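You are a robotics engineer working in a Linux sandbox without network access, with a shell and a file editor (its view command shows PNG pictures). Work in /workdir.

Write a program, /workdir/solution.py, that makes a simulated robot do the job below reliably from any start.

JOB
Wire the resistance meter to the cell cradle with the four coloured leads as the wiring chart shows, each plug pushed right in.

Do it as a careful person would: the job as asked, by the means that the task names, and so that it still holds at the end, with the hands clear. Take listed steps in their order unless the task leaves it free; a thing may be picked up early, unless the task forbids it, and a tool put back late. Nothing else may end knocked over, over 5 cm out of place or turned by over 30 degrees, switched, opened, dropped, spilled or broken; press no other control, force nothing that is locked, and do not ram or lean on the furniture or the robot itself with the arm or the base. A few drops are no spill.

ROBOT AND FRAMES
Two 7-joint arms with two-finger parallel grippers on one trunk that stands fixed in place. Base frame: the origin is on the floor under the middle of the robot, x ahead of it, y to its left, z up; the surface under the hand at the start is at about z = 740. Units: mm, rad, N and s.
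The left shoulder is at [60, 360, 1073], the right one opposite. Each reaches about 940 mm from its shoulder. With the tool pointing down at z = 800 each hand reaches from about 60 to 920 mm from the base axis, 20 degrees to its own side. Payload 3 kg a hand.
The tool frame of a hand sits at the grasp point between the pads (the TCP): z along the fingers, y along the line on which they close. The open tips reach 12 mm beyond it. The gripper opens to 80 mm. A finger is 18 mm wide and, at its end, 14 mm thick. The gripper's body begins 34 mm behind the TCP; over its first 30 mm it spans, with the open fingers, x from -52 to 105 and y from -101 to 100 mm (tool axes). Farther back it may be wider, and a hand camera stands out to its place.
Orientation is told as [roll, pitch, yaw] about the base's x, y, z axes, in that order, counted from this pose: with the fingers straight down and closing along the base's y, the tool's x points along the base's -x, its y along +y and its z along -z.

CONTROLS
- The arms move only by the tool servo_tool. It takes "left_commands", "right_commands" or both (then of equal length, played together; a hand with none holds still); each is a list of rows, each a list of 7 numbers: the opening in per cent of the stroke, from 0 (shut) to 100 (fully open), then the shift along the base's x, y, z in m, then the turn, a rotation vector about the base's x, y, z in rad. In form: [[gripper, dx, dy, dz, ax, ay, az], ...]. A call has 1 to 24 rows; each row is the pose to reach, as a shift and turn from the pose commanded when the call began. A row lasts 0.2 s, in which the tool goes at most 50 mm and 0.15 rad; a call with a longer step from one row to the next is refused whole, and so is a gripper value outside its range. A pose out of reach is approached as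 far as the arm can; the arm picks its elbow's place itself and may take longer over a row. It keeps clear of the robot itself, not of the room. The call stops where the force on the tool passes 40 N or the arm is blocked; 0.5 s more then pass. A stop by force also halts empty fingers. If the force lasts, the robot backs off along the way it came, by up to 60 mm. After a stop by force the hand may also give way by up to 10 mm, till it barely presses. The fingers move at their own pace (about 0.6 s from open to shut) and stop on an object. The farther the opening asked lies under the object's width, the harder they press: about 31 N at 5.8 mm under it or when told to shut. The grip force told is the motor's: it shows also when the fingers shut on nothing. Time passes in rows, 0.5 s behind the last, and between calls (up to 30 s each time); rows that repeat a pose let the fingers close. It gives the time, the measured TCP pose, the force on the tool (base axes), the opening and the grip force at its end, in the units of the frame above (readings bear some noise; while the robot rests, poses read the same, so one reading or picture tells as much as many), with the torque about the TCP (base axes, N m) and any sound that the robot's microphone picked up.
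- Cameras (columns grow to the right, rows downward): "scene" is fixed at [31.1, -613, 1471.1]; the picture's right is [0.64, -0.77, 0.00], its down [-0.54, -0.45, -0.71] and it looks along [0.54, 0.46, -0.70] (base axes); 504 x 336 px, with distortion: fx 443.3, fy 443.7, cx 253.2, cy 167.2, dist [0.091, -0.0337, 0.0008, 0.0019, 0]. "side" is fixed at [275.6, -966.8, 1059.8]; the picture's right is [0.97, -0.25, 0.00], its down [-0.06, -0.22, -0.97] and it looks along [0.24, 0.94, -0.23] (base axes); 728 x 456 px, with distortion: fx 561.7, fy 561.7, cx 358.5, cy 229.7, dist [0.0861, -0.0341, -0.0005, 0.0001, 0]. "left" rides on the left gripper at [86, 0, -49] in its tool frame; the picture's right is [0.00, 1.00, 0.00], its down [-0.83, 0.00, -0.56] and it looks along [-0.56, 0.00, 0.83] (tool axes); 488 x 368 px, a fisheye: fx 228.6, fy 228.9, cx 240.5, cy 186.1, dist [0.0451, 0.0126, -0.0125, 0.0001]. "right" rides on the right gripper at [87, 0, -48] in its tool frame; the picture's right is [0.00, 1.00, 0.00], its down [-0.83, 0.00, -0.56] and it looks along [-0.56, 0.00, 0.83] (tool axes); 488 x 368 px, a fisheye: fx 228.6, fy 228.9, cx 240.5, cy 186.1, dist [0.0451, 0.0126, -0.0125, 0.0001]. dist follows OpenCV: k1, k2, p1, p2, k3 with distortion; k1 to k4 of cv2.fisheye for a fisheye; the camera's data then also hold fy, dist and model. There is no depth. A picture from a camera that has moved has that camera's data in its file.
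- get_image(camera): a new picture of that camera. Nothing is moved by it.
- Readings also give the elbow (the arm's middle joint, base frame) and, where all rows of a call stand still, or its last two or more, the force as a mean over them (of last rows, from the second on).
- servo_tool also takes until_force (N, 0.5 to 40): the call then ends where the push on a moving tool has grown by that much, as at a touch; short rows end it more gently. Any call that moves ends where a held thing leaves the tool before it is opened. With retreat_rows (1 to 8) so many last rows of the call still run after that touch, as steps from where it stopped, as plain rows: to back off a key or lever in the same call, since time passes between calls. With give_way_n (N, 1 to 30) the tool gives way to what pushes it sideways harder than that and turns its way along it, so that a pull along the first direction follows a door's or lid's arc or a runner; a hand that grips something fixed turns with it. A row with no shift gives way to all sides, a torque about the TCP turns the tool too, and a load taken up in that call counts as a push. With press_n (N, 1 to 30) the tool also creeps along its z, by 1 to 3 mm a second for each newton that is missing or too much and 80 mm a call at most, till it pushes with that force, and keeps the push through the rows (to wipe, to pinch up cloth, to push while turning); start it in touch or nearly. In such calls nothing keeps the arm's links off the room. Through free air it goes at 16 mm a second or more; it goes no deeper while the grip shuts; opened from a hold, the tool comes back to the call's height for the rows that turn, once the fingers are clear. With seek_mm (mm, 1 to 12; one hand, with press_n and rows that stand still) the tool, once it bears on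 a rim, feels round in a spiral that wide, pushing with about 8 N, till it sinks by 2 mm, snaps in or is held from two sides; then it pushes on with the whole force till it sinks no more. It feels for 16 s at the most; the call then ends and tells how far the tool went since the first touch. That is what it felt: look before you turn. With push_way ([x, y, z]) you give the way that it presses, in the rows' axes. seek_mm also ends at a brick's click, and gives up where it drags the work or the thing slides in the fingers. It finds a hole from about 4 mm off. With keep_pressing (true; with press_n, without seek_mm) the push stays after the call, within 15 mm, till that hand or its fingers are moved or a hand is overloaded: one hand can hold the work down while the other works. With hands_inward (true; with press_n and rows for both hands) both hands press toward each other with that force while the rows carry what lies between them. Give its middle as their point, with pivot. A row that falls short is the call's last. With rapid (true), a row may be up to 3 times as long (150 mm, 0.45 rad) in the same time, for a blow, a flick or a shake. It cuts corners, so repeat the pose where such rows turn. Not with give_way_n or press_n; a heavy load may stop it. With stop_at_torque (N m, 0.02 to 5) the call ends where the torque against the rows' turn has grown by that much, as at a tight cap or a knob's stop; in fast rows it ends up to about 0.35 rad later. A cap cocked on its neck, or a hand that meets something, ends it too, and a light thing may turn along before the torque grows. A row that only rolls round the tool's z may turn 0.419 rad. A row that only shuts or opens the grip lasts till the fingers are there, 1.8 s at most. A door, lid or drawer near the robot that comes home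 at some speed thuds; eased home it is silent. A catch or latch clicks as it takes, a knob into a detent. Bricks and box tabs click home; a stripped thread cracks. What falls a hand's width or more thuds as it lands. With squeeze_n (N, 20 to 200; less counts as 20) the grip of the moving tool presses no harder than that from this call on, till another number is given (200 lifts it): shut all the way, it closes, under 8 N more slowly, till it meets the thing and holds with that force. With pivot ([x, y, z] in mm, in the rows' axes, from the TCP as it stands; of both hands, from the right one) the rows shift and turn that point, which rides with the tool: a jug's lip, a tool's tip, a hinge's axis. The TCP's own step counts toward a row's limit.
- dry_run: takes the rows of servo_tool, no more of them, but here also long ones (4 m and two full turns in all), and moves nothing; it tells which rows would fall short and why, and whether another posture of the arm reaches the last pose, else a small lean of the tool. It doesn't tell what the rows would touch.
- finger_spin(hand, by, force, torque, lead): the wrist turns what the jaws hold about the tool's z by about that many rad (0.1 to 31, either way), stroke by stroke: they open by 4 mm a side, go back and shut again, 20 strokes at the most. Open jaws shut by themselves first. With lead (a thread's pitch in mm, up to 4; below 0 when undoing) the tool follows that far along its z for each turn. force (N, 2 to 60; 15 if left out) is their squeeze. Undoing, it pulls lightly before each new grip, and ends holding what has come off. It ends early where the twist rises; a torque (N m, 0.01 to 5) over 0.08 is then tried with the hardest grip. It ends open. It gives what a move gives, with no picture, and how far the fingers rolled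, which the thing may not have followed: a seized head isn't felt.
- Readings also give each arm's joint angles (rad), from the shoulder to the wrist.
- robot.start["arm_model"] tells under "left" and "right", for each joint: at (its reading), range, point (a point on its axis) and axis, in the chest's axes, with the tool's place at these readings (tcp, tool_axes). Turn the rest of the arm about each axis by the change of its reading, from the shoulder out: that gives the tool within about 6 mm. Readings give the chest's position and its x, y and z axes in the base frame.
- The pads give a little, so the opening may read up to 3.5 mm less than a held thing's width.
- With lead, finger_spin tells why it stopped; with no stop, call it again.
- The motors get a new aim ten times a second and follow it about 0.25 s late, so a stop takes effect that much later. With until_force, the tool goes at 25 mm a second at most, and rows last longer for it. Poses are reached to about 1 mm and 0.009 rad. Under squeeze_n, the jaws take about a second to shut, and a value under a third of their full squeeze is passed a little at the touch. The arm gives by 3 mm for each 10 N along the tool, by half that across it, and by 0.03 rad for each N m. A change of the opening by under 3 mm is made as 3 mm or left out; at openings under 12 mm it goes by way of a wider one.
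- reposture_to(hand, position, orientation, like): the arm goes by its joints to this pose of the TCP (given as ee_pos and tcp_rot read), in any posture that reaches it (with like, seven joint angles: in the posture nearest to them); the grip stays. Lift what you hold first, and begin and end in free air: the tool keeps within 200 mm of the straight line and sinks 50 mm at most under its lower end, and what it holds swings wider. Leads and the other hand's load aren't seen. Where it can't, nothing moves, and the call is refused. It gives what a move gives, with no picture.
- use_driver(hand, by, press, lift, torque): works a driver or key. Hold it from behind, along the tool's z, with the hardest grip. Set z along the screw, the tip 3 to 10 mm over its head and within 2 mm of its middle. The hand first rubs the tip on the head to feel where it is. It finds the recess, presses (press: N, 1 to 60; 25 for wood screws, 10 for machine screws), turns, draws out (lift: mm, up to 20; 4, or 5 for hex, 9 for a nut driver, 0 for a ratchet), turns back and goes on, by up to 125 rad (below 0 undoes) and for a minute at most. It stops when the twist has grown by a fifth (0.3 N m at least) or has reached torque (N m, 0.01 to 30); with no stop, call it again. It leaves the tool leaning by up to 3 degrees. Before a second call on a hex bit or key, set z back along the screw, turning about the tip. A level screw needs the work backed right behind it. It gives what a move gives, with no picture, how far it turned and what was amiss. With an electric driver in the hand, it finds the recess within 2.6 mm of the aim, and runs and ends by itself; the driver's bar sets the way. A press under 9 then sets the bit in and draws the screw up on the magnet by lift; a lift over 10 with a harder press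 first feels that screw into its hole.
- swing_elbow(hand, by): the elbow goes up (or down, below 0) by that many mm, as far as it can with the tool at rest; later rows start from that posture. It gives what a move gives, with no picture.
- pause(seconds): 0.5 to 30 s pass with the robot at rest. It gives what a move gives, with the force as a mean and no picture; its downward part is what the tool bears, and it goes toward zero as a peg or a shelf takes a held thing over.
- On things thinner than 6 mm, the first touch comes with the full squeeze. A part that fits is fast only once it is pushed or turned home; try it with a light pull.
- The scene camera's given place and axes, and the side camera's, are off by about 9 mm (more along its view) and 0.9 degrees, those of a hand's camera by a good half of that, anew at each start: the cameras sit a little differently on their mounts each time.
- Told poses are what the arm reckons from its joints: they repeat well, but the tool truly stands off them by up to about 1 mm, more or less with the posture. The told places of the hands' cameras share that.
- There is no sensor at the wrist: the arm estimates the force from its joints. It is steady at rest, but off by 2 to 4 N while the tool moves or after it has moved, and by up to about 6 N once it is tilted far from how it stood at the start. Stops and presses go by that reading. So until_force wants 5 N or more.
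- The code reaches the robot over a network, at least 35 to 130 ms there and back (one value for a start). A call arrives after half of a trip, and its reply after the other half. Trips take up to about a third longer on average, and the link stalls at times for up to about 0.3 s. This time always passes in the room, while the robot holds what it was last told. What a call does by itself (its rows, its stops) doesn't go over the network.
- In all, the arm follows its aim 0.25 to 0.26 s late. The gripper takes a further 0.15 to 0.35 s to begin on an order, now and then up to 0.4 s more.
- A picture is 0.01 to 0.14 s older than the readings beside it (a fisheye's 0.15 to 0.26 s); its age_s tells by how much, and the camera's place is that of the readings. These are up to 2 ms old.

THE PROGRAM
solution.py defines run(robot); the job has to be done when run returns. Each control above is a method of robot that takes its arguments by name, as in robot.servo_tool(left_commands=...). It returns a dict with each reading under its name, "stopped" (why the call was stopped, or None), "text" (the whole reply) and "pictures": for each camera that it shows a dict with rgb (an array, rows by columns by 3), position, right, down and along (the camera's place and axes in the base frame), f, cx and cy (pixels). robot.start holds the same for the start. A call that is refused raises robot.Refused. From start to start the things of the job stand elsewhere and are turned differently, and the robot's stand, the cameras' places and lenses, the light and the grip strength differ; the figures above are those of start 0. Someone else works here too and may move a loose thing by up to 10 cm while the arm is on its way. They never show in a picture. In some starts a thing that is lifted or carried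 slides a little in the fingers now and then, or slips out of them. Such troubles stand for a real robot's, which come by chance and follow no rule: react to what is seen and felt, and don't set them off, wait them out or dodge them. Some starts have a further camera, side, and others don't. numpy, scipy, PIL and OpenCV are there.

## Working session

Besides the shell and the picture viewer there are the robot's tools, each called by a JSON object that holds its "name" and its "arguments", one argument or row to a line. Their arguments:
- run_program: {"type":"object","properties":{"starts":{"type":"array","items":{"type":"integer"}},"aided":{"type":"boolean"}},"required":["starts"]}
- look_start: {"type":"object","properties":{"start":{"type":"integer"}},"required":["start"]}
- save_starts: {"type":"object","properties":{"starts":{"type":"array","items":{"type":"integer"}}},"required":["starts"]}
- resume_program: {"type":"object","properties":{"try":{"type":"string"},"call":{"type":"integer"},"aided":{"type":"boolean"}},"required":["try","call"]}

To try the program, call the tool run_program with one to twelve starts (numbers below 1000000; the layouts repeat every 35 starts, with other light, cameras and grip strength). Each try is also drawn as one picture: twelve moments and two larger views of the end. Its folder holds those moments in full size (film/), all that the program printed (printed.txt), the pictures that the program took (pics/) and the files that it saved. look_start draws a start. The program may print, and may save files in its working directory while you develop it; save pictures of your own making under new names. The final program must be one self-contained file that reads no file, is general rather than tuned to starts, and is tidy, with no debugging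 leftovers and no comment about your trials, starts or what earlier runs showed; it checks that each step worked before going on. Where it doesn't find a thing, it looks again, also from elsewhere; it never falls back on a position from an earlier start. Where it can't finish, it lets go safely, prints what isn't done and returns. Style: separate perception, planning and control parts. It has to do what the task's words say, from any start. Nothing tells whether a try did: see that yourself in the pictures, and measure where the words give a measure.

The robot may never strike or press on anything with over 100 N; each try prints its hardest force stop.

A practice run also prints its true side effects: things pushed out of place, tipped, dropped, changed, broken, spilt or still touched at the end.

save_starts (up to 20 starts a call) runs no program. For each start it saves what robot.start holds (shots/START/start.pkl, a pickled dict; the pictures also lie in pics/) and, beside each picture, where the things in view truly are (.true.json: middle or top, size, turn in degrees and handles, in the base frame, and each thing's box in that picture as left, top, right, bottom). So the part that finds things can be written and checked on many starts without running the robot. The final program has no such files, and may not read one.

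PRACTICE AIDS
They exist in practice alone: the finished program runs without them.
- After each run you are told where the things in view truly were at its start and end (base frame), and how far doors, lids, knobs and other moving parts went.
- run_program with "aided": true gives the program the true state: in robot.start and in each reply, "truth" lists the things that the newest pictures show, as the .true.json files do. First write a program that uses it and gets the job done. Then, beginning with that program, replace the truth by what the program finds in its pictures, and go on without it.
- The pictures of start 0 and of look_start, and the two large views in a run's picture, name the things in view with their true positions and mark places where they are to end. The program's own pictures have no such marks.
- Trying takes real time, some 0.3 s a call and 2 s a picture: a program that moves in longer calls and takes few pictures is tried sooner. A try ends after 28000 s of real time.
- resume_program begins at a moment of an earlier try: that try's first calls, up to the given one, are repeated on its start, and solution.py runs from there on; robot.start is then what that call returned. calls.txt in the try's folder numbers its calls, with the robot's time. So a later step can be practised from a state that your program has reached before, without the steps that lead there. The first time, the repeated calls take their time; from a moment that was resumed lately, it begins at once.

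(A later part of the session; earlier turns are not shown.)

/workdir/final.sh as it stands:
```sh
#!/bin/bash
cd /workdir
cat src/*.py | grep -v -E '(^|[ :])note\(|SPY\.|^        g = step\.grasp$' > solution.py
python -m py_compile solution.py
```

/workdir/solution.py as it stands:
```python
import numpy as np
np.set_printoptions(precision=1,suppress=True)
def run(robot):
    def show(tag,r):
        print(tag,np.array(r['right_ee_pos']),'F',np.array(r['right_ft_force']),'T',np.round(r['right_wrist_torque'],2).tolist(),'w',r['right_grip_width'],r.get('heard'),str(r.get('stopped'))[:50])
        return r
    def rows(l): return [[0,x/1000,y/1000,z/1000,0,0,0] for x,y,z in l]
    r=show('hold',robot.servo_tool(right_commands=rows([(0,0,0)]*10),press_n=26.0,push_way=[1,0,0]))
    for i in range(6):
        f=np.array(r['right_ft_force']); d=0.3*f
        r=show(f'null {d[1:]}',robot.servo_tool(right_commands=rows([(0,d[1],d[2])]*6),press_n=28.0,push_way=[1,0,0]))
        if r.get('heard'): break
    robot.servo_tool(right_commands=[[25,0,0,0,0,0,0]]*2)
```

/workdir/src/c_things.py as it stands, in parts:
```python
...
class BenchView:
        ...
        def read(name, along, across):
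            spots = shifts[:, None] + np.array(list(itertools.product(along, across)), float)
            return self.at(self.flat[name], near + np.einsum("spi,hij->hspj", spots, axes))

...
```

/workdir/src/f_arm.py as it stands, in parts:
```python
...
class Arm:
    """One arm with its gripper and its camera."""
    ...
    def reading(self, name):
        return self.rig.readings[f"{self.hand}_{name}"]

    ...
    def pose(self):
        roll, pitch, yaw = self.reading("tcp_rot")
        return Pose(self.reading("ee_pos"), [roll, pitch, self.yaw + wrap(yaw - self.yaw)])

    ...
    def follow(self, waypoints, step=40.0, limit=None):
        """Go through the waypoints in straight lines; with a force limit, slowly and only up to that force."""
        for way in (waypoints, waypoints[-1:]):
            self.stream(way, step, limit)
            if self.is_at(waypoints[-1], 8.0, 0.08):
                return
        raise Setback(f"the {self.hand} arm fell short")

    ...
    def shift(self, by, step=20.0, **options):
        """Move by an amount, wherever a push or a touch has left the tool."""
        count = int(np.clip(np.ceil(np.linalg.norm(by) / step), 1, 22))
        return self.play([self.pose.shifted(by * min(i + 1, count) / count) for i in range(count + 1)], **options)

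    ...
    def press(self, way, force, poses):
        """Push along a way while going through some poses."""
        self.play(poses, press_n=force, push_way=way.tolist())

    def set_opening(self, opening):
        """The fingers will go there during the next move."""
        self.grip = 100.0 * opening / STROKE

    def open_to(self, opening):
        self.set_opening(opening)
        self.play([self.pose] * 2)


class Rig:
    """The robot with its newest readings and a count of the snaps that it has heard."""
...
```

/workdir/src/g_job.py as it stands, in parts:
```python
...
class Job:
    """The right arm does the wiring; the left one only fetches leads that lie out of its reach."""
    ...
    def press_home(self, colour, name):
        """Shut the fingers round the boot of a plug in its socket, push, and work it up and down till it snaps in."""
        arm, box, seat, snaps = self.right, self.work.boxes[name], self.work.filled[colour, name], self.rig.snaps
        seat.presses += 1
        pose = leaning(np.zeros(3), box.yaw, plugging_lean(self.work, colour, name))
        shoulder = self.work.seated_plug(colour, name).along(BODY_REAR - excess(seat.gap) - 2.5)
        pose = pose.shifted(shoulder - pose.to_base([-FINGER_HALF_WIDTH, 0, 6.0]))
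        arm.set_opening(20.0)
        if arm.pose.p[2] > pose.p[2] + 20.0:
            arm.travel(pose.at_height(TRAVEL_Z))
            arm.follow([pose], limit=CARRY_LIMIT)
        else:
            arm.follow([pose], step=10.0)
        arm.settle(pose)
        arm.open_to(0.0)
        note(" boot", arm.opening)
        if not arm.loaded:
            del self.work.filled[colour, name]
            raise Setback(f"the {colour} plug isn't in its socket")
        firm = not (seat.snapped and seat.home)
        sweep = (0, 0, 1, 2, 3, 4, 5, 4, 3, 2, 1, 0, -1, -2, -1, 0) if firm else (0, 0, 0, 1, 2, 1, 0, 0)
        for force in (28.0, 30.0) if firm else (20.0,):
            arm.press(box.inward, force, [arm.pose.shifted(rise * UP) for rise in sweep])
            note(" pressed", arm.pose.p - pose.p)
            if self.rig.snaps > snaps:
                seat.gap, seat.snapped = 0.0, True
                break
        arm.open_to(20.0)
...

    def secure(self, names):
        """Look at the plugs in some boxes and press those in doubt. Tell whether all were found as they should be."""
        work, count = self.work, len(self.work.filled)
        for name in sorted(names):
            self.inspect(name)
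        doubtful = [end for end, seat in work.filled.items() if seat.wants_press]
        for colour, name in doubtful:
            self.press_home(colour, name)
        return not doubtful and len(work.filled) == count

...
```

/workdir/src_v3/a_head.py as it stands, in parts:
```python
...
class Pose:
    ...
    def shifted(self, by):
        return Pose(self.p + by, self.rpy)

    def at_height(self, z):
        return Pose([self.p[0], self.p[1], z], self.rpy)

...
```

```bash
cd /workdir && python - <<'EOF'
def sub(path, old, new, n=1):
    s=open(path).read()
    assert s.count(old)==n,(path,old,s.count(old))
    open(path,'w').write(s.replace(old,new))
g='src/g_job.py'
sub('src/f_arm.py','''    def set_opening(self, opening):''','''    def side_force(self, way):
        """The force on the tool across a way."""
        force = np.array(self.reading("ft_force"), float)
        return force - (force @ way) * way

    def set_opening(self, opening):''')
s=open(g).read()
a=s.index('        firm = not (seat.snapped'); b=s.index('    def secure')
s=s[:a]+'''        if seat.snapped and seat.home:
            arm.press(box.inward, 20.0, [arm.pose.shifted(rise * UP) for rise in (0, 0, 0, 1, 2, 1, 0, 0)])
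        elif self.push_till_snap(box):
            seat.gap, seat.snapped = 0.0, True
        arm.open_to(20.0)
        arm.shift(28.0 * UP - 8.0 * box.inward)
        arm.follow([arm.pose.at_height(TRAVEL_Z)])

    def push_till_snap(self, box):
        """Push firmly and work the plug about. A side force makes a pin bind, so give way to it between the pushes."""
        arm, snaps = self.right, self.rig.snaps
        shifts = np.outer((0, 0, 1, 2, 3, 4, 5, 4, 3, 2, 1, 0, -1, -2, -1, 0), UP)
        turn = np.arange(8)[:, None] * np.pi / 4
        circle = np.pad(2.0 * (np.cos(turn) * box.left + np.sin(turn) * UP), ((3, 4), (0, 0)))
        for _ in range(6):
            arm.press(box.inward, 28.0, [arm.pose.shifted(shift) for shift in shifts])
            note(" pressed", arm.pose.p, np.array(arm.reading("ft_force")))
            if self.rig.snaps > snaps:
                return True
            shifts = circle + np.clip(0.3 * arm.side_force(box.inward), -3.0, 3.0)
        return False

'''+s[b:]
s=s.replace('''        """Shut the fingers round the boot of a plug in its socket, push, and work it up and down till it snaps in."""
        arm, box, seat, snaps = self.right, self.work.boxes[name], self.work.filled[colour, name], self.rig.snaps
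''','''        """Shut the fingers round the boot of a plug in its socket, and push it home by its shoulder."""
        arm, box, seat = self.right, self.work.boxes[name], self.work.filled[colour, name]
''')
open(g,'w').write(s)
EOF
cat src/*.py > solution.py; cat >> solution.py <<'EOF'

def note(*a): print(*[np.round(x,1) if isinstance(x,np.ndarray) else x for x in a])
def run(robot):
    rig=Rig.__new__(Rig); rig.robot,rig.readings,rig.snaps=robot,dict(robot.start),0
    arm=Arm.__new__(Arm); arm.rig,arm.hand,arm.yaw,arm.grip=rig,'right',0.0,0.0
    job=Job.__new__(Job); job.rig,job.right=rig,arm
    print(job.push_till_snap(Box('meter',np.zeros(3),0.0)))
    arm.open_to(20.0)
EOF
```

```text
(no output)
```

{"name": "resume_program", "arguments": {
  "try": "020_start35022",
  "call": 245
}}

```text
start 35022: the program ran to its end; ended at 533 s after 3 calls; force stops 0; side effects: none; picture: runs/023_start35022/film.png
truly, at the start (base frame, mm): red lead middle [511.0, -178.0, 743.0]; red plug middle [503.0, 56.0, 746.0], turned -178.0 degrees; red plug middle [519.0, -412.0, 746.0], turned -178.0 degrees; yellow lead middle [401.0, -118.0, 743.0]; yellow plug middle [412.0, 117.0, 746.0], turned 178.0 degrees; yellow plug middle [390.0, -351.0, 746.0], turned 177.0 degrees; blue lead middle [549.0, -149.0, 743.0]; blue plug middle [553.0, 86.0, 746.0], turned -1.0 degrees; blue plug middle [549.0, -382.0, 746.0], turned 180.0 degrees; black lead middle [452.0, -145.0, 743.0]; black plug middle [452.0, 89.0, 746.0], turned 0.0 degrees; black plug middle [455.0, -379.0, 746.0], turned -179.0 degrees; scrap tray middle [480.0, -635.0, 755.0], turned -87.0 degrees; red tape gun middle [559.0, 264.0, 769.0], turned 10.0 degrees; burnt anvil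 middle [535.0, -730.0, 754.0], turned -90.0 degrees
truly, at the end (base frame, mm): red lead middle [525.0, -113.0, 754.0]; red plug middle [624.0, 35.0, 774.0], turned -177.0 degrees; red plug middle [624.0, -259.0, 774.0], turned -82.0 degrees; yellow lead middle [536.0, -171.0, 761.0]; yellow plug middle [624.0, -3.0, 774.0], turned 93.0 degrees; yellow plug middle [624.0, -335.0, 774.0], turned 80.0 degrees; blue lead middle [566.0, -183.0, 754.0]; blue plug middle [624.0, -41.0, 774.0], turned 92.0 degrees; blue plug middle [624.0, -221.0, 774.0], turned -86.0 degrees; black lead middle [512.0, -188.0, 753.0]; black plug middle [624.0, -79.0, 774.0], turned 92.0 degrees; black plug middle [624.0, -297.0, 774.0], turned 65.0 degrees; red tape gun middle [559.0, 264.0, 769.0], turned 10.0 degrees; wiring chart middle [840.0, -145.0, 919.0], turned -88.0 degrees; brown carton right bottom flap middle [437.0, 465.0, 744.0], turned to -0.0 degrees (shut 90.0, open 0.0); brown carton back bottom flap middle [433.0, 495.0, 751.0], turned to 0.0 degrees (shut 90.0, open 0.0)
truly, parts that move: brown carton right bottom flap turns from 90 (shut) to 0 (open) degrees: -0 at the start, -0 to -0 on the way, -0 at the end; brown carton back bottom flap turns from 90 (shut) to 0 (open) degrees: 0 at the start, 0 to 0 on the way, 0 at the end
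 pressed [588.3  -2.8 778.6] [-24.2  -7.3   5.6]
 heard snap
 pressed [593.7  -4.4 778.7] [-29.5  -5.7   4.2]
True
```

```bash
cd /workdir && ./final.sh && awk 'length>120{print FILENAME": "FNR": "length}' solution.py; grep -c -E 'note\(|SPY' solution.py; tail -4 solution.py
```

```text
0


def run(robot):
    Job(robot).run()
```

{"name": "run_program", "arguments": {
  "starts": [38907,77775,116661,155548,194436,233323,272213,311111,349998,432077,601009,820989]
}}

```text
start 38907: the program ran to its end; ended at 548 s after 250 calls; force stops 0; side effects: none; picture: runs/024_start38907/film.png
truly, at the start (base frame, mm): red lead middle [511.0, -178.0, 743.0]; red plug middle [503.0, 56.0, 746.0], turned -178.0 degrees; red plug middle [519.0, -412.0, 746.0], turned -178.0 degrees; yellow lead middle [401.0, -118.0, 743.0]; yellow plug middle [412.0, 117.0, 746.0], turned 178.0 degrees; yellow plug middle [390.0, -351.0, 746.0], turned 177.0 degrees; blue lead middle [549.0, -149.0, 743.0]; blue plug middle [553.0, 86.0, 746.0], turned -1.0 degrees; blue plug middle [549.0, -382.0, 746.0], turned 180.0 degrees; black lead middle [452.0, -145.0, 743.0]; black plug middle [452.0, 89.0, 746.0], turned 0.0 degrees; black plug middle [455.0, -379.0, 746.0], turned -179.0 degrees; red tape gun middle [559.0, 264.0, 769.0], turned 10.0 degrees
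truly, at the end (base frame, mm): red lead middle [524.0, -113.0, 755.0]; red plug middle [624.0, 35.0, 774.0], turned 96.0 degrees; red plug middle [624.0, -259.0, 774.0], turned 88.0 degrees; yellow lead middle [536.0, -171.0, 762.0]; yellow plug middle [624.0, -3.0, 774.0], turned 96.0 degrees; yellow plug middle [624.0, -335.0, 774.0], turned 72.0 degrees; blue lead middle [565.0, -181.0, 755.0]; blue plug middle [624.0, -41.0, 774.0], turned -170.0 degrees; blue plug middle [624.0, -221.0, 774.0], turned -89.0 degrees; black lead middle [512.0, -187.0, 753.0]; black plug middle [624.0, -79.0, 774.0], turned 93.0 degrees; black plug middle [624.0, -297.0, 774.0], turned -62.0 degrees; brown carton right bottom flap middle [437.0, 465.0, 744.0], turned to -0.0 degrees (shut 90.0, open 0.0); brown carton back bottom flap middle [433.0, 495.0, 751.0], turned to 0.0 degrees (shut 90.0, open 0.0); scrap tray middle [480.0, -635.0, 755.0], turned -87.0 degrees; brown carton right wall middle [520.0, 465.0, 744.0], turned to 2.0 degrees (shut 90.0, open 0.0)
truly, parts that move: brown carton right bottom flap turns from 90 (shut) to 0 (open) degrees: -0 at the start, -0 to -0 on the way, -0 at the end; brown carton back bottom flap turns from 90 (shut) to 0 (open) degrees: 0 at the start, 0 to 0 on the way, 0 at the end; brown carton right wall turns from 90 (shut) to 0 (open) degrees: 2 at the start, 2 to 2 on the way, 2 at the end; brown carton back wall turns from 90 (shut) to 0 (open) degrees: 178 at the start, 178 to 178 on the way, 178 at the end

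start 77775: the program ran to its end; ended at 588 s after 273 calls; force stops 0; side effects: none; picture: runs/024_start77775/film.png
truly, at the start (base frame, mm): red lead middle [624.0, -212.0, 745.0]; red plug middle [678.0, 14.0, 746.0], turned 162.0 degrees; red plug middle [602.0, -442.0, 747.0], turned -4.0 degrees; yellow lead middle [504.0, -177.0, 743.0]; yellow plug middle [507.0, 58.0, 746.0], turned -180.0 degrees; yellow plug middle [503.0, -410.0, 746.0], turned 180.0 degrees; blue lead middle [620.0, -170.0, 744.0]; blue plug middle [628.0, 65.0, 746.0], turned -179.0 degrees; blue plug middle [649.0, -390.0, 747.0], turned 40.0 degrees; black lead middle [552.0, -180.0, 743.0]; black plug middle [568.0, 53.0, 746.0], turned -4.0 degrees; black plug middle [540.0, -414.0, 746.0], turned 177.0 degrees; red tape gun middle [659.0, 214.0, 769.0], turned 10.0 degrees; scrap tray middle [580.0, -685.0, 755.0], turned -87.0 degrees
truly, at the end (base frame, mm): red lead middle [634.0, -159.0, 756.0]; red plug middle [724.0, -15.0, 774.0], turned -88.0 degrees; red plug middle [724.0, -309.0, 774.0], turned 91.0 degrees; yellow lead middle [637.0, -221.0, 762.0]; yellow plug middle [724.0, -52.0, 774.0], turned 93.0 degrees; yellow plug middle [724.0, -385.0, 774.0], turned -75.0 degrees; blue lead middle [620.0, -148.0, 754.0]; blue plug middle [724.0, -91.0, 774.0], turned -92.0 degrees; blue plug middle [724.0, -271.0, 774.0], turned -90.0 degrees; black lead middle [612.0, -237.0, 754.0]; black plug middle [724.0, -129.0, 774.0], turned 93.0 degrees; black plug middle [724.0, -347.0, 774.0], turned 80.0 degrees; scrap tray middle [580.0, -685.0, 755.0], turned -87.0 degrees; brown carton back bottom flap middle [533.0, 445.0, 751.0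], turned to 0.0 degrees (shut 90.0, open 0.0); brown carton right bottom flap middle [537.0, 415.0, 744.0], turned to -0.0 degrees (shut 90.0, open 0.0); brown carton back wall middle [620.0, 445.0, 751.0], turned to 178.0 degrees (shut 90.0, open 0.0)
truly, parts that move: brown carton back bottom flap turns from 90 (shut) to 0 (open) degrees: 0 at the start, 0 to 0 on the way, 0 at the end; brown carton right bottom flap turns from 90 (shut) to 0 (open) degrees: -0 at the start, -0 to -0 on the way, -0 at the end; brown carton back wall turns from 90 (shut) to 0 (open) degrees: 178 at the start, 178 to 178 on the way, 178 at the end; brown carton right wall turns from 90 (shut) to 0 (open) degrees: 2 at the start, 2 to 2 on the way, 2 at the end
Setback: there is no room for the hand at the red lead

start 116661: the program ran to its end; ended at 627 s after 283 calls; force stops 0; side effects: none; picture: runs/024_start116661/film.png
truly, at the start (base frame, mm): red lead middle [612.0, -110.0, 743.0]; red plug middle [629.0, 123.0, 746.0], turned 176.0 degrees; red plug middle [594.0, -343.0, 746.0], turned 176.0 degrees; yellow lead middle [378.0, -104.0, 743.0]; yellow plug middle [370.0, 131.0, 746.0], turned -177.0 degrees; yellow plug middle [387.0, -337.0, 746.0], turned -178.0 degrees; blue lead middle [542.0, -186.0, 743.0]; blue plug middle [526.0, 48.0, 746.0], turned 4.0 degrees; blue plug middle [561.0, -418.0, 746.0], turned -176.0 degrees; black lead middle [448.0, -114.0, 743.0]; black plug middle [420.0, 118.0, 746.0], turned 7.0 degrees; black plug middle [479.0, -346.0, 746.0], turned -173.0 degrees; scrap tray middle [480.0, -635.0, 755.0], turned -87.0 degrees; red tape gun middle [559.0, 264.0, 769.0], turned 10.0 degrees; wiring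 chart middle [839.0, -149.0, 919.0], turned -88.0 degrees
truly, at the end (base frame, mm): red lead middle [524.0, -114.0, 757.0]; red plug middle [624.0, 35.0, 774.0], turned -88.0 degrees; red plug middle [624.0, -259.0, 774.0], turned -92.0 degrees; yellow lead middle [536.0, -171.0, 764.0]; yellow plug middle [624.0, -3.0, 774.0], turned 92.0 degrees; yellow plug middle [624.0, -335.0, 774.0], turned -83.0 degrees; blue lead middle [512.0, -125.0, 759.0]; blue plug middle [624.0, -41.0, 774.0], turned -88.0 degrees; blue plug middle [624.0, -221.0, 774.0], turned -91.0 degrees; black lead middle [512.0, -189.0, 756.0]; black plug middle [624.0, -79.0, 774.0], turned 92.0 degrees; black plug middle [624.0, -297.0, 774.0], turned -78.0 degrees; brown carton right bottom flap middle [437.0, 465.0, 744.0], turned to -0.0 degrees (shut 90.0, open 0.0); scrap tray middle [480.0, -635.0, 755.0], turned -87.0 degrees; brown carton back bottom flap middle [433.0, 495.0, 751.0], turned to 0.0 degrees (shut 90.0, open 0.0); brown carton right wall middle [520.0, 465.0, 744.0], turned to 2.0 degrees (shut 90.0, open 0.0)
truly, parts that move: brown carton right bottom flap turns from 90 (shut) to 0 (open) degrees: -0 at the start, -0 to -0 on the way, -0 at the end; brown carton back bottom flap turns from 90 (shut) to 0 (open) degrees: 0 at the start, 0 to 0 on the way, 0 at the end; brown carton right wall turns from 90 (shut) to 0 (open) degrees: 2 at the start, 2 to 2 on the way, 2 at the end; brown carton back wall turns from 90 (shut) to 0 (open) degrees: 178 at the start, 178 to 178 on the way, 178 at the end

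start 155548: the program ran to its end; ended at 586 s after 257 calls; force stops 0; side effects: none; picture: runs/024_start155548/film.png
truly, at the start (base frame, mm): red lead middle [717.0, -116.0, 743.0]; red plug middle [757.0, 113.0, 746.0], turned -177.0 degrees; red plug middle [670.0, -346.0, 746.0], turned -9.0 degrees; yellow lead middle [537.0, -105.0, 743.0]; yellow plug middle [532.0, 130.0, 746.0], turned -178.0 degrees; yellow plug middle [543.0, -338.0, 746.0], turned -178.0 degrees; blue lead middle [720.0, -122.0, 744.0]; blue plug middle [706.0, 112.0, 746.0], turned 3.0 degrees; blue plug middle [734.0, -354.0, 746.0], turned -176.0 degrees; black lead middle [572.0, -105.0, 743.0]; black plug middle [564.0, 129.0, 746.0], turned 2.0 degrees; black plug middle [584.0, -338.0, 746.0], turned -177.0 degrees; red tape gun middle [709.0, 264.0, 769.0], turned 10.0 degrees; scrap tray middle [630.0, -635.0, 755.0], turned -87.0 degrees; brown carton right wall middle [670.0, 465.0, 744.0], turned to 2.0 degrees (shut 90.0, open 0.0); shipping label middle [888.0, 435.0, 815.0], turned -90.0 degrees
truly, at the end (base frame, mm): red lead middle [675.0, -113.0, 755.0]; red plug middle [774.0, 35.0, 774.0], turned 93.0 degrees; red plug middle [774.0, -259.0, 774.0], turned 85.0 degrees; yellow lead middle [686.0, -171.0, 762.0]; yellow plug middle [774.0, -2.0, 774.0], turned 96.0 degrees; yellow plug middle [774.0, -335.0, 774.0], turned -82.0 degrees; blue lead middle [703.0, -168.0, 753.0]; blue plug middle [774.0, -41.0, 774.0], turned -92.0 degrees; blue plug middle [774.0, -221.0, 774.0], turned 90.0 degrees; black lead middle [662.0, -187.0, 753.0]; black plug middle [774.0, -79.0, 774.0], turned 94.0 degrees; black plug middle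 [774.0, -297.0, 774.0], turned -83.0 degrees; scrap tray middle [630.0, -635.0, 755.0], turned -87.0 degrees; brown carton back bottom flap middle [583.0, 495.0, 751.0], turned to 0.0 degrees (shut 90.0, open 0.0); brown carton right bottom flap middle [587.0, 465.0, 744.0], turned to -0.0 degrees (shut 90.0, open 0.0); burnt anvil middle [685.0, -730.0, 754.0], turned -90.0 degrees
truly, parts that move: brown carton right wall turns from 90 (shut) to 0 (open) degrees: 2 at the start, 2 to 2 on the way, 2 at the end; brown carton back bottom flap turns from 90 (shut) to 0 (open) degrees: 0 at the start, 0 to 0 on the way, 0 at the end; brown carton right bottom flap turns from 90 (shut) to 0 (open) degrees: -0 at the start, -0 to -0 on the way, -0 at the end; brown carton right top flap turns from 90 (shut) to 0 (open) degrees: -0 at the start, -0 to -0 on the way, -0 at the end

start 194436: the program ran to its end; ended at 506 s after 238 calls; force stops 0; side effects: none; picture: runs/024_start194436/film.png
truly, at the start (base frame, mm): red lead middle [553.0, -210.0, 743.0]; red plug middle [517.0, 21.0, 746.0], turned -171.0 degrees; red plug middle [589.0, -441.0, 746.0], turned -171.0 degrees; yellow lead middle [397.0, -162.0, 743.0]; yellow plug middle [407.0, 72.0, 746.0], turned 179.0 degrees; yellow plug middle [389.0, -395.0, 746.0], turned 178.0 degrees; blue lead middle [552.0, -109.0, 744.0]; blue plug middle [578.0, 124.0, 746.0], turned -6.0 degrees; blue plug middle [530.0, -341.0, 746.0], turned 173.0 degrees; black lead middle [459.0, -103.0, 743.0]; black plug middle [482.0, 130.0, 746.0], turned -5.0 degrees; black plug middle [441.0, -336.0, 746.0], turned 175.0 degrees; red tape gun middle [559.0, 264.0, 769.0], turned 10.0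 degrees; shipping label middle [738.0, 435.0, 815.0], turned -90.0 degrees; scrap tray middle [480.0, -635.0, 755.0], turned -87.0 degrees
truly, at the end (base frame, mm): red lead middle [529.0, -123.0, 756.0]; red plug middle [624.0, 35.0, 774.0], turned 90.0 degrees; red plug middle [624.0, -259.0, 774.0], turned 46.0 degrees; yellow lead middle [536.0, -171.0, 763.0]; yellow plug middle [624.0, -3.0, 774.0], turned 92.0 degrees; yellow plug middle [624.0, -335.0, 774.0], turned 35.0 degrees; blue lead middle [511.0, -131.0, 754.0]; blue plug middle [624.0, -41.0, 774.0], turned -92.0 degrees; blue plug middle [624.0, -221.0, 774.0], turned -88.0 degrees; black lead middle [512.0, -181.0, 754.0]; black plug middle [624.0, -79.0, 774.0], turned 93.0 degrees; black plug middle [624.0, -297.0, 774.0], turned 49.0 degrees; scrap tray middle [480.0, -635.0, 755.0], turned -87.0 degrees; brown carton right bottom flap middle [437.0, 465.0, 744.0], turned to -0.0 degrees (shut 90.0, open 0.0); brown carton back bottom flap middle [433.0, 495.0, 751.0], turned to 0.0 degrees (shut 90.0, open 0.0); brown carton right wall middle [520.0, 465.0, 744.0], turned to 2.0 degrees (shut 90.0, open 0.0)
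truly, parts that move: brown carton right bottom flap turns from 90 (shut) to 0 (open) degrees: -0 at the start, -0 to -0 on the way, -0 at the end; brown carton back bottom flap turns from 90 (shut) to 0 (open) degrees: 0 at the start, 0 to 0 on the way, 0 at the end; brown carton right wall turns from 90 (shut) to 0 (open) degrees: 2 at the start, 2 to 2 on the way, 2 at the end; brown carton back wall turns from 90 (shut) to 0 (open) degrees: 178 at the start, 178 to 178 on the way, 178 at the end; brown carton right top flap turns from 90 (shut) to 0 (open) degrees: -0 at the start, -0 to -0 on the way, -0 at the end

start 233323: the program ran to its end; ended at 549 s after 249 calls; force stops 0; side effects: none; picture: runs/024_start233323/film.png
truly, at the start (base frame, mm): red lead middle [613.0, -193.0, 743.0]; red plug middle [572.0, 35.0, 746.0], turned -172.0 degrees; red plug middle [642.0, -421.0, 746.0], turned 177.0 degrees; yellow lead middle [430.0, -153.0, 743.0]; yellow plug middle [421.0, 82.0, 746.0], turned -177.0 degrees; yellow plug middle [440.0, -386.0, 746.0], turned -177.0 degrees; blue lead middle [621.0, -109.0, 744.0]; blue plug middle [655.0, 121.0, 746.0], turned -4.0 degrees; blue plug middle [598.0, -334.0, 746.0], turned 9.0 degrees; black lead middle [548.0, -204.0, 743.0]; black plug middle [533.0, 29.0, 746.0], turned 4.0 degrees; black plug middle [567.0, -437.0, 746.0], turned -176.0 degrees; red tape gun middle [609.0, 264.0, 769.0], turned 10.0 degrees; wiring chart middle [890.0, -148.0, 919.0], turned -91.0 degrees; scrap tray middle [530.0, -635.0, 755.0], turned -87.0 degrees; brown carton right bottom flap middle [487.0, 465.0, 744.0], turned to -0.0 degrees (shut 90.0, open 0.0)
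truly, at the end (base frame, mm): red lead middle [576.0, -117.0, 754.0]; red plug middle [674.0, 35.0, 774.0], turned 91.0 degrees; red plug middle [674.0, -259.0, 774.0], turned 57.0 degrees; yellow lead middle [585.0, -172.0, 763.0]; yellow plug middle [674.0, -3.0, 774.0], turned 96.0 degrees; yellow plug middle [674.0, -335.0, 774.0], turned -87.0 degrees; blue lead middle [558.0, -129.0, 754.0]; blue plug middle [674.0, -41.0, 774.0], turned 165.0 degrees; blue plug middle [674.0, -221.0, 774.0], turned -87.0 degrees; black lead middle [562.0, -188.0, 755.0]; black plug middle [674.0, -79.0, 774.0], turned 92.0 degrees; black plug middle [674.0, -297.0, 774.0], turned 88.0 degrees; scrap tray middle [530.0, -635.0, 755.0], turned -87.0 degrees; brown carton back bottom flap middle [483.0, 495.0, 751.0], turned to 0.0 degrees (shut 90.0, open 0.0); brown carton right bottom flap middle [487.0, 465.0, 744.0], turned to -0.0 degrees (shut 90.0, open 0.0); brown carton right wall middle [570.0, 465.0, 744.0], turned to 2.0 degrees (shut 90.0, open 0.0)
truly, parts that move: brown carton right bottom flap turns from 90 (shut) to 0 (open) degrees: -0 at the start, -0 to -0 on the way, -0 at the end; brown carton back bottom flap turns from 90 (shut) to 0 (open) degrees: 0 at the start, 0 to 0 on the way, 0 at the end; brown carton right wall turns from 90 (shut) to 0 (open) degrees: 2 at the start, 2 to 2 on the way, 2 at the end; brown carton back wall turns from 90 (shut) to 0 (open) degrees: 178 at the start, 178 to 178 on the way, 178 at the end

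start 272213: the program ran to its end; ended at 780 s after 342 calls; force stops 0; side effects: none; picture: runs/024_start272213/film.png
truly, at the start (base frame, mm): red lead middle [612.0, -117.0, 743.0]; red plug middle [566.0, 110.0, 746.0], turned -169.0 degrees; red plug middle [655.0, -345.0, 746.0], turned -176.0 degrees; yellow lead middle [464.0, -156.0, 743.0]; yellow plug middle [463.0, 79.0, 746.0], turned -178.0 degrees; yellow plug middle [467.0, -389.0, 746.0], turned -179.0 degrees; blue lead middle [623.0, -105.0, 744.0]; blue plug middle [641.0, 126.0, 746.0], turned -173.0 degrees; blue plug middle [588.0, -328.0, 746.0], turned 5.0 degrees; black lead middle [519.0, -100.0, 743.0]; black plug middle [522.0, 134.0, 746.0], turned 0.0 degrees; black plug middle [519.0, -334.0, 746.0], turned 180.0 degrees; red tape gun middle [609.0, 264.0, 769.0], turned 10.0 degrees; wiring chart middle [900.0, -139.0, 919.0], turned -90.0 degrees; scrap tray middle [530.0, -635.0, 755.0], turned -87.0 degrees; shipping label middle [788.0, 435.0, 815.0], turned -90.0 degrees
truly, at the end (base frame, mm): red lead middle [579.0, -105.0, 759.0]; red plug middle [674.0, 35.0, 774.0], turned 90.0 degrees; red plug middle [674.0, -259.0, 774.0], turned 89.0 degrees; yellow lead middle [585.0, -171.0, 764.0]; yellow plug middle [674.0, -3.0, 774.0], turned 92.0 degrees; yellow plug middle [674.0, -335.0, 774.0], turned 82.0 degrees; blue lead middle [573.0, -161.0, 757.0]; blue plug middle [674.0, -41.0, 774.0], turned 90.0 degrees; blue plug middle [674.0, -221.0, 774.0], turned 90.0 degrees; black lead middle [562.0, -188.0, 754.0]; black plug middle [674.0, -79.0, 774.0], turned 91.0 degrees; black plug middle [674.0, -297.0, 774.0], turned -12.0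 degrees; scrap tray middle [530.0, -635.0, 755.0], turned -87.0 degrees; brown carton back bottom flap middle [484.0, 495.0, 751.0], turned to 0.0 degrees (shut 90.0, open 0.0); brown carton right bottom flap middle [488.0, 465.0, 744.0], turned to -0.0 degrees (shut 90.0, open 0.0); brown carton right wall middle [570.0, 465.0, 744.0], turned to 2.0 degrees (shut 90.0, open 0.0)
truly, parts that move: brown carton back bottom flap turns from 90 (shut) to 0 (open) degrees: 0 at the start, 0 to 0 on the way, 0 at the end; brown carton right bottom flap turns from 90 (shut) to 0 (open) degrees: -0 at the start, -0 to -0 on the way, -0 at the end; brown carton right wall turns from 90 (shut) to 0 (open) degrees: 2 at the start, 2 to 2 on the way, 2 at the end; brown carton back wall turns from 90 (shut) to 0 (open) degrees: 178 at the start, 178 to 178 on the way, 178 at the end; brown carton right top flap turns from 90 (shut) to 0 (open) degrees: -0 at the start, -0 to -0 on the way, -0 at the end
Setback: there is no room for the hand at the red lead
Setback: the red pin didn't find its socket
Setback: the right arm stopped in row 3 (right hand): the force on the tool changed by as much as was asked; the commanded pose now lies on the row's line, as far along as the tool got

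start 311111: the program ran to its end; ended at 644 s after 289 calls; force stops 0; side effects: none; picture: runs/024_start311111/film.png
truly, at the start (base frame, mm): red lead middle [703.0, -165.0, 744.0]; red plug middle [760.0, 56.0, 746.0], turned -5.0 degrees; red plug middle [655.0, -393.0, 746.0], turned 166.0 degrees; yellow lead middle [585.0, -203.0, 746.0]; yellow plug middle [587.0, 19.0, 746.0], turned -164.0 degrees; yellow plug middle [553.0, -427.0, 746.0], turned 0.0 degrees; blue lead middle [705.0, -130.0, 743.0]; blue plug middle [692.0, 100.0, 746.0], turned -3.0 degrees; blue plug middle [719.0, -359.0, 746.0], turned -179.0 degrees; black lead middle [586.0, -112.0, 744.0]; black plug middle [531.0, 116.0, 746.0], turned -172.0 degrees; black plug middle [608.0, -341.0, 746.0], turned -5.0 degrees; red tape gun middle [709.0, 264.0, 769.0], turned 10.0 degrees; brown carton right bottom flap middle [588.0, 465.0, 744.0], turned to -0.0 degrees (shut 90.0, open 0.0); brown carton right wall middle [670.0, 465.0, 744.0], turned to 2.0 degrees (shut 90.0, open 0.0)
truly, at the end (base frame, mm): red lead middle [674.0, -112.0, 756.0]; red plug middle [774.0, 35.0, 774.0], turned 92.0 degrees; red plug middle [774.0, -259.0, 774.0], turned 89.0 degrees; yellow lead middle [685.0, -168.0, 762.0]; yellow plug middle [774.0, -3.0, 774.0], turned 86.0 degrees; yellow plug middle [774.0, -335.0, 774.0], turned 91.0 degrees; blue lead middle [659.0, -129.0, 754.0]; blue plug middle [774.0, -41.0, 774.0], turned -92.0 degrees; blue plug middle [774.0, -221.0, 774.0], turned 83.0 degrees; black lead middle [657.0, -184.0, 758.0]; black plug middle [774.0, -79.0, 774.0], turned 88.0 degrees; black plug middle [774.0, -297.0, 774.0], turned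 92.0 degrees; scrap tray middle [630.0, -635.0, 755.0], turned -87.0 degrees; brown carton back bottom flap middle [584.0, 495.0, 751.0], turned to 0.0 degrees (shut 90.0, open 0.0); brown carton right bottom flap middle [588.0, 465.0, 744.0], turned to -0.0 degrees (shut 90.0, open 0.0); burnt anvil middle [685.0, -730.0, 754.0], turned -90.0 degrees
truly, parts that move: brown carton right bottom flap turns from 90 (shut) to 0 (open) degrees: -0 at the start, -0 to -0 on the way, -0 at the end; brown carton right wall turns from 90 (shut) to 0 (open) degrees: 2 at the start, 2 to 2 on the way, 2 at the end; brown carton back bottom flap turns from 90 (shut) to 0 (open) degrees: 0 at the start, 0 to 0 on the way, 0 at the end; brown carton back wall turns from 90 (shut) to 0 (open) degrees: 178 at the start, 178 to 178 on the way, 178 at the end
Setback: there is no room for the hand at the red lead

start 349998: the program ran to its end; ended at 701 s after 310 calls; force stops 0; side effects: none; picture: runs/024_start349998/film.png
truly, at the start (base frame, mm): red lead middle [618.0, -214.0, 743.0]; red plug middle [568.0, 14.0, 746.0], turned -168.0 degrees; red plug middle [667.0, -443.0, 746.0], turned -167.0 degrees; yellow lead middle [457.0, -110.0, 743.0]; yellow plug middle [469.0, 124.0, 746.0], turned 178.0 degrees; yellow plug middle [447.0, -343.0, 746.0], turned 177.0 degrees; blue lead middle [669.0, -113.0, 743.0]; blue plug middle [682.0, 122.0, 746.0], turned -3.0 degrees; blue plug middle [659.0, -345.0, 746.0], turned 177.0 degrees; black lead middle [487.0, -189.0, 743.0]; black plug middle [527.0, 42.0, 746.0], turned -9.0 degrees; black plug middle [451.0, -420.0, 746.0], turned 171.0 degrees; red tape gun middle [609.0, 264.0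, 769.0], turned 10.0 degrees; wiring chart middle [892.0, -150.0, 919.0], turned -90.0 degrees; scrap tray middle [530.0, -635.0, 755.0], turned -87.0 degrees
truly, at the end (base frame, mm): red lead middle [575.0, -118.0, 760.0]; red plug middle [674.0, 35.0, 774.0], turned -86.0 degrees; red plug middle [674.0, -259.0, 774.0], turned 37.0 degrees; yellow lead middle [584.0, -173.0, 767.0]; yellow plug middle [674.0, -3.0, 774.0], turned 93.0 degrees; yellow plug middle [674.0, -335.0, 774.0], turned 87.0 degrees; blue lead middle [559.0, -128.0, 756.0]; blue plug middle [674.0, -41.0, 774.0], turned -90.0 degrees; blue plug middle [674.0, -221.0, 774.0], turned -90.0 degrees; black lead middle [562.0, -188.0, 755.0]; black plug middle [674.0, -79.0, 774.0], turned 92.0 degrees; black plug middle [674.0, -297.0, 774.0], turned 8.0 degrees; scrap tray middle [530.0, -635.0, 755.0], turned -87.0 degrees; brown carton right wall middle [570.0, 465.0, 744.0], turned to 2.0 degrees (shut 90.0, open 0.0); brown carton back wall middle [570.0, 495.0, 751.0], turned to 178.0 degrees (shut 90.0, open 0.0); red tape gun middle [609.0, 264.0, 769.0], turned 10.0 degrees
truly, parts that move: brown carton back bottom flap turns from 90 (shut) to 0 (open) degrees: 0 at the start, 0 to 0 on the way, 0 at the end; brown carton right bottom flap turns from 90 (shut) to 0 (open) degrees: -0 at the start, -0 to -0 on the way, -0 at the end; brown carton right wall turns from 90 (shut) to 0 (open) degrees: 2 at the start, 2 to 2 on the way, 2 at the end; brown carton back wall turns from 90 (shut) to 0 (open) degrees: 178 at the start, 178 to 178 on the way, 178 at the end
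Setback: there is no room for the hand at the red lead
Setback: there is no room for the hand at the red lead

start 432077: the program ran to its end; ended at 607 s after 285 calls; force stops 0; side effects: none; picture: runs/024_start432077/film.png
truly, at the start (base frame, mm): red lead middle [656.0, -158.0, 743.0]; red plug middle [670.0, 75.0, 746.0], turned 177.0 degrees; red plug middle [642.0, -392.0, 746.0], turned 177.0 degrees; yellow lead middle [571.0, -180.0, 743.0]; yellow plug middle [574.0, 54.0, 746.0], turned -180.0 degrees; yellow plug middle [570.0, -414.0, 746.0], turned 180.0 degrees; blue lead middle [765.0, -109.0, 743.0]; blue plug middle [772.0, 126.0, 746.0], turned -2.0 degrees; blue plug middle [761.0, -342.0, 746.0], turned 179.0 degrees; black lead middle [603.0, -158.0, 743.0]; black plug middle [605.0, 76.0, 746.0], turned 0.0 degrees; black plug middle [605.0, -392.0, 746.0], turned -180.0 degrees; scrap tray middle [630.0, -635.0, 755.0], turned -87.0 degrees; red tape gun middle [709.0, 264.0, 769.0], turned 10.0 degrees
truly, at the end (base frame, mm): red lead middle [675.0, -113.0, 754.0]; red plug middle [774.0, 35.0, 774.0], turned -97.0 degrees; red plug middle [774.0, -259.0, 774.0], turned -83.0 degrees; yellow lead middle [685.0, -171.0, 763.0]; yellow plug middle [774.0, -3.0, 774.0], turned 93.0 degrees; yellow plug middle [774.0, -335.0, 774.0], turned 46.0 degrees; blue lead middle [656.0, -145.0, 757.0]; blue plug middle [774.0, -41.0, 774.0], turned 89.0 degrees; blue plug middle [774.0, -221.0, 774.0], turned 91.0 degrees; black lead middle [661.0, -184.0, 754.0]; black plug middle [774.0, -79.0, 774.0], turned 91.0 degrees; black plug middle [774.0, -297.0, 774.0], turned -85.0 degrees; scrap tray middle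 [630.0, -635.0, 755.0], turned -87.0 degrees; brown carton back bottom flap middle [583.0, 495.0, 751.0], turned to 0.0 degrees (shut 90.0, open 0.0); brown carton right bottom flap middle [587.0, 465.0, 744.0], turned to -0.0 degrees (shut 90.0, open 0.0); burnt anvil middle [685.0, -730.0, 754.0], turned -90.0 degrees
truly, parts that move: brown carton back bottom flap turns from 90 (shut) to 0 (open) degrees: 0 at the start, 0 to 0 on the way, 0 at the end; brown carton right bottom flap turns from 90 (shut) to 0 (open) degrees: -0 at the start, -0 to -0 on the way, -0 at the end; brown carton right wall turns from 90 (shut) to 0 (open) degrees: 2 at the start, 2 to 2 on the way, 2 at the end

start 601009: the program ran to its end; ended at 527 s after 247 calls; force stops 0; side effects: none; picture: runs/024_start601009/film.png
truly, at the start (base frame, mm): red lead middle [623.0, -207.0, 743.0]; red plug middle [626.0, 27.0, 746.0], turned 179.0 degrees; red plug middle [619.0, -441.0, 746.0], turned 179.0 degrees; yellow lead middle [492.0, -143.0, 743.0]; yellow plug middle [508.0, 91.0, 746.0], turned 177.0 degrees; yellow plug middle [478.0, -376.0, 746.0], turned 177.0 degrees; blue lead middle [673.0, -178.0, 743.0]; blue plug middle [657.0, 56.0, 746.0], turned 4.0 degrees; blue plug middle [693.0, -411.0, 746.0], turned -175.0 degrees; black lead middle [546.0, -199.0, 743.0]; black plug middle [551.0, 35.0, 746.0], turned -1.0 degrees; black plug middle [545.0, -433.0, 746.0], turned 179.0 degrees; red tape gun middle [659.0, 264.0, 769.0], turned 10.0 degrees; scrap tray middle [580.0, -635.0, 755.0], turned -87.0 degrees; shipping label middle [838.0, 435.0, 815.0], turned -90.0 degrees; brown carton right wall middle [620.0, 465.0, 744.0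], turned to 2.0 degrees (shut 90.0, open 0.0)
truly, at the end (base frame, mm): red lead middle [630.0, -122.0, 756.0]; red plug middle [724.0, 35.0, 774.0], turned 94.0 degrees; red plug middle [724.0, -259.0, 774.0], turned -79.0 degrees; yellow lead middle [635.0, -172.0, 763.0]; yellow plug middle [724.0, -3.0, 774.0], turned 96.0 degrees; yellow plug middle [724.0, -335.0, 774.0], turned -87.0 degrees; blue lead middle [623.0, -114.0, 755.0]; blue plug middle [724.0, -41.0, 774.0], turned 90.0 degrees; blue plug middle [724.0, -221.0, 774.0], turned 89.0 degrees; black lead middle [612.0, -189.0, 754.0]; black plug middle [724.0, -79.0, 774.0], turned 93.0 degrees; black plug middle [724.0, -297.0, 774.0], turned -70.0 degrees; scrap tray middle [580.0, -635.0, 755.0], turned -87.0 degrees; brown carton back bottom flap middle [533.0, 495.0, 751.0], turned to 0.0 degrees (shut 90.0, open 0.0); brown carton right bottom flap middle [537.0, 465.0, 744.0], turned to -0.0 degrees (shut 90.0, open 0.0); brown carton right wall middle [620.0, 465.0, 744.0], turned to 2.0 degrees (shut 90.0, open 0.0)
truly, parts that move: brown carton right wall turns from 90 (shut) to 0 (open) degrees: 2 at the start, 2 to 2 on the way, 2 at the end; brown carton back bottom flap turns from 90 (shut) to 0 (open) degrees: 0 at the start, 0 to 0 on the way, 0 at the end; brown carton right bottom flap turns from 90 (shut) to 0 (open) degrees: -0 at the start, -0 to -0 on the way, -0 at the end

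start 820989: the program ran to its end; ended at 533 s after 232 calls; force stops 0; side effects: none; picture: runs/024_start820989/film.png
truly, at the start (base frame, mm): red lead middle [561.0, -119.0, 743.0]; red plug middle [563.0, 115.0, 746.0], turned 180.0 degrees; red plug middle [560.0, -353.0, 746.0], turned 180.0 degrees; yellow lead middle [458.0, -120.0, 743.0]; yellow plug middle [449.0, 115.0, 746.0], turned -177.0 degrees; yellow plug middle [469.0, -352.0, 746.0], turned -177.0 degrees; blue lead middle [630.0, -129.0, 743.0]; blue plug middle [612.0, 105.0, 746.0], turned 4.0 degrees; blue plug middle [651.0, -361.0, 746.0], turned -175.0 degrees; black lead middle [500.0, -211.0, 743.0]; black plug middle [521.0, 22.0, 746.0], turned -5.0 degrees; black plug middle [482.0, -444.0, 746.0], turned 175.0 degrees; red tape gun middle [609.0, 264.0, 769.0], turned 10.0 degrees; shipping label middle [788.0, 435.0, 815.0], turned -90.0 degrees; wiring chart middle [891.0, -150.0, 919.0], turned -90.0 degrees; label feeder middle [821.0, 435.0, 777.0], turned -90.0 degrees
truly, at the end (base frame, mm): red lead middle [576.0, -112.0, 753.0]; red plug middle [674.0, 35.0, 774.0], turned 96.0 degrees; red plug middle [674.0, -259.0, 774.0], turned -81.0 degrees; yellow lead middle [586.0, -168.0, 764.0]; yellow plug middle [674.0, -3.0, 774.0], turned 95.0 degrees; yellow plug middle [674.0, -335.0, 774.0], turned -75.0 degrees; blue lead middle [555.0, -143.0, 755.0]; blue plug middle [674.0, -41.0, 774.0], turned 90.0 degrees; blue plug middle [674.0, -221.0, 774.0], turned 90.0 degrees; black lead middle [562.0, -190.0, 757.0]; black plug middle [674.0, -79.0, 774.0], turned 93.0 degrees; black plug middle [674.0, -297.0, 774.0], turned -14.0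 degrees; scrap tray middle [530.0, -635.0, 755.0], turned -87.0 degrees; brown carton back bottom flap middle [484.0, 495.0, 751.0], turned to 0.0 degrees (shut 90.0, open 0.0); brown carton right bottom flap middle [488.0, 465.0, 744.0], turned to -0.0 degrees (shut 90.0, open 0.0); brown carton right wall middle [570.0, 465.0, 744.0], turned to 2.0 degrees (shut 90.0, open 0.0)
truly, parts that move: brown carton back bottom flap turns from 90 (shut) to 0 (open) degrees: 0 at the start, 0 to 0 on the way, 0 at the end; brown carton right bottom flap turns from 90 (shut) to 0 (open) degrees: -0 at the start, -0 to -0 on the way, -0 at the end; brown carton right wall turns from 90 (shut) to 0 (open) degrees: 2 at the start, 2 to 2 on the way, 2 at the end; brown carton back wall turns from 90 (shut) to 0 (open) degrees: 178 at the start, 178 to 178 on the way, 178 at the end
```

```bash
cd /workdir && python - <<'EOF'
import cv2,numpy as np,glob
ims=[]
for d in sorted(glob.glob('runs/024_*')):
    f=sorted(glob.glob(d+'/film/*.png'))
    im=cv2.imread(d+'/film.png')[400:600,960:1280]
    im=cv2.resize(im,None,fx=1.25,fy=1.25,interpolation=cv2.INTER_CUBIC)
    cv2.putText(im,d.split('start')[1],(4,240),0,0.6,(255,255,255),2); ims.append(im)
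cv2.imwrite('v/a.png',np.vstack([np.hstack(ims[i:i+3]) for i in range(0,12,3)]))
print(f[-3:])
EOF
cmp solution.py runs/024_start272213/solution.py && echo same
```

```text
['runs/024_start820989/film/09_366s.png', 'runs/024_start820989/film/10_432s.png', 'runs/024_start820989/film/11_533s.png']
same
```

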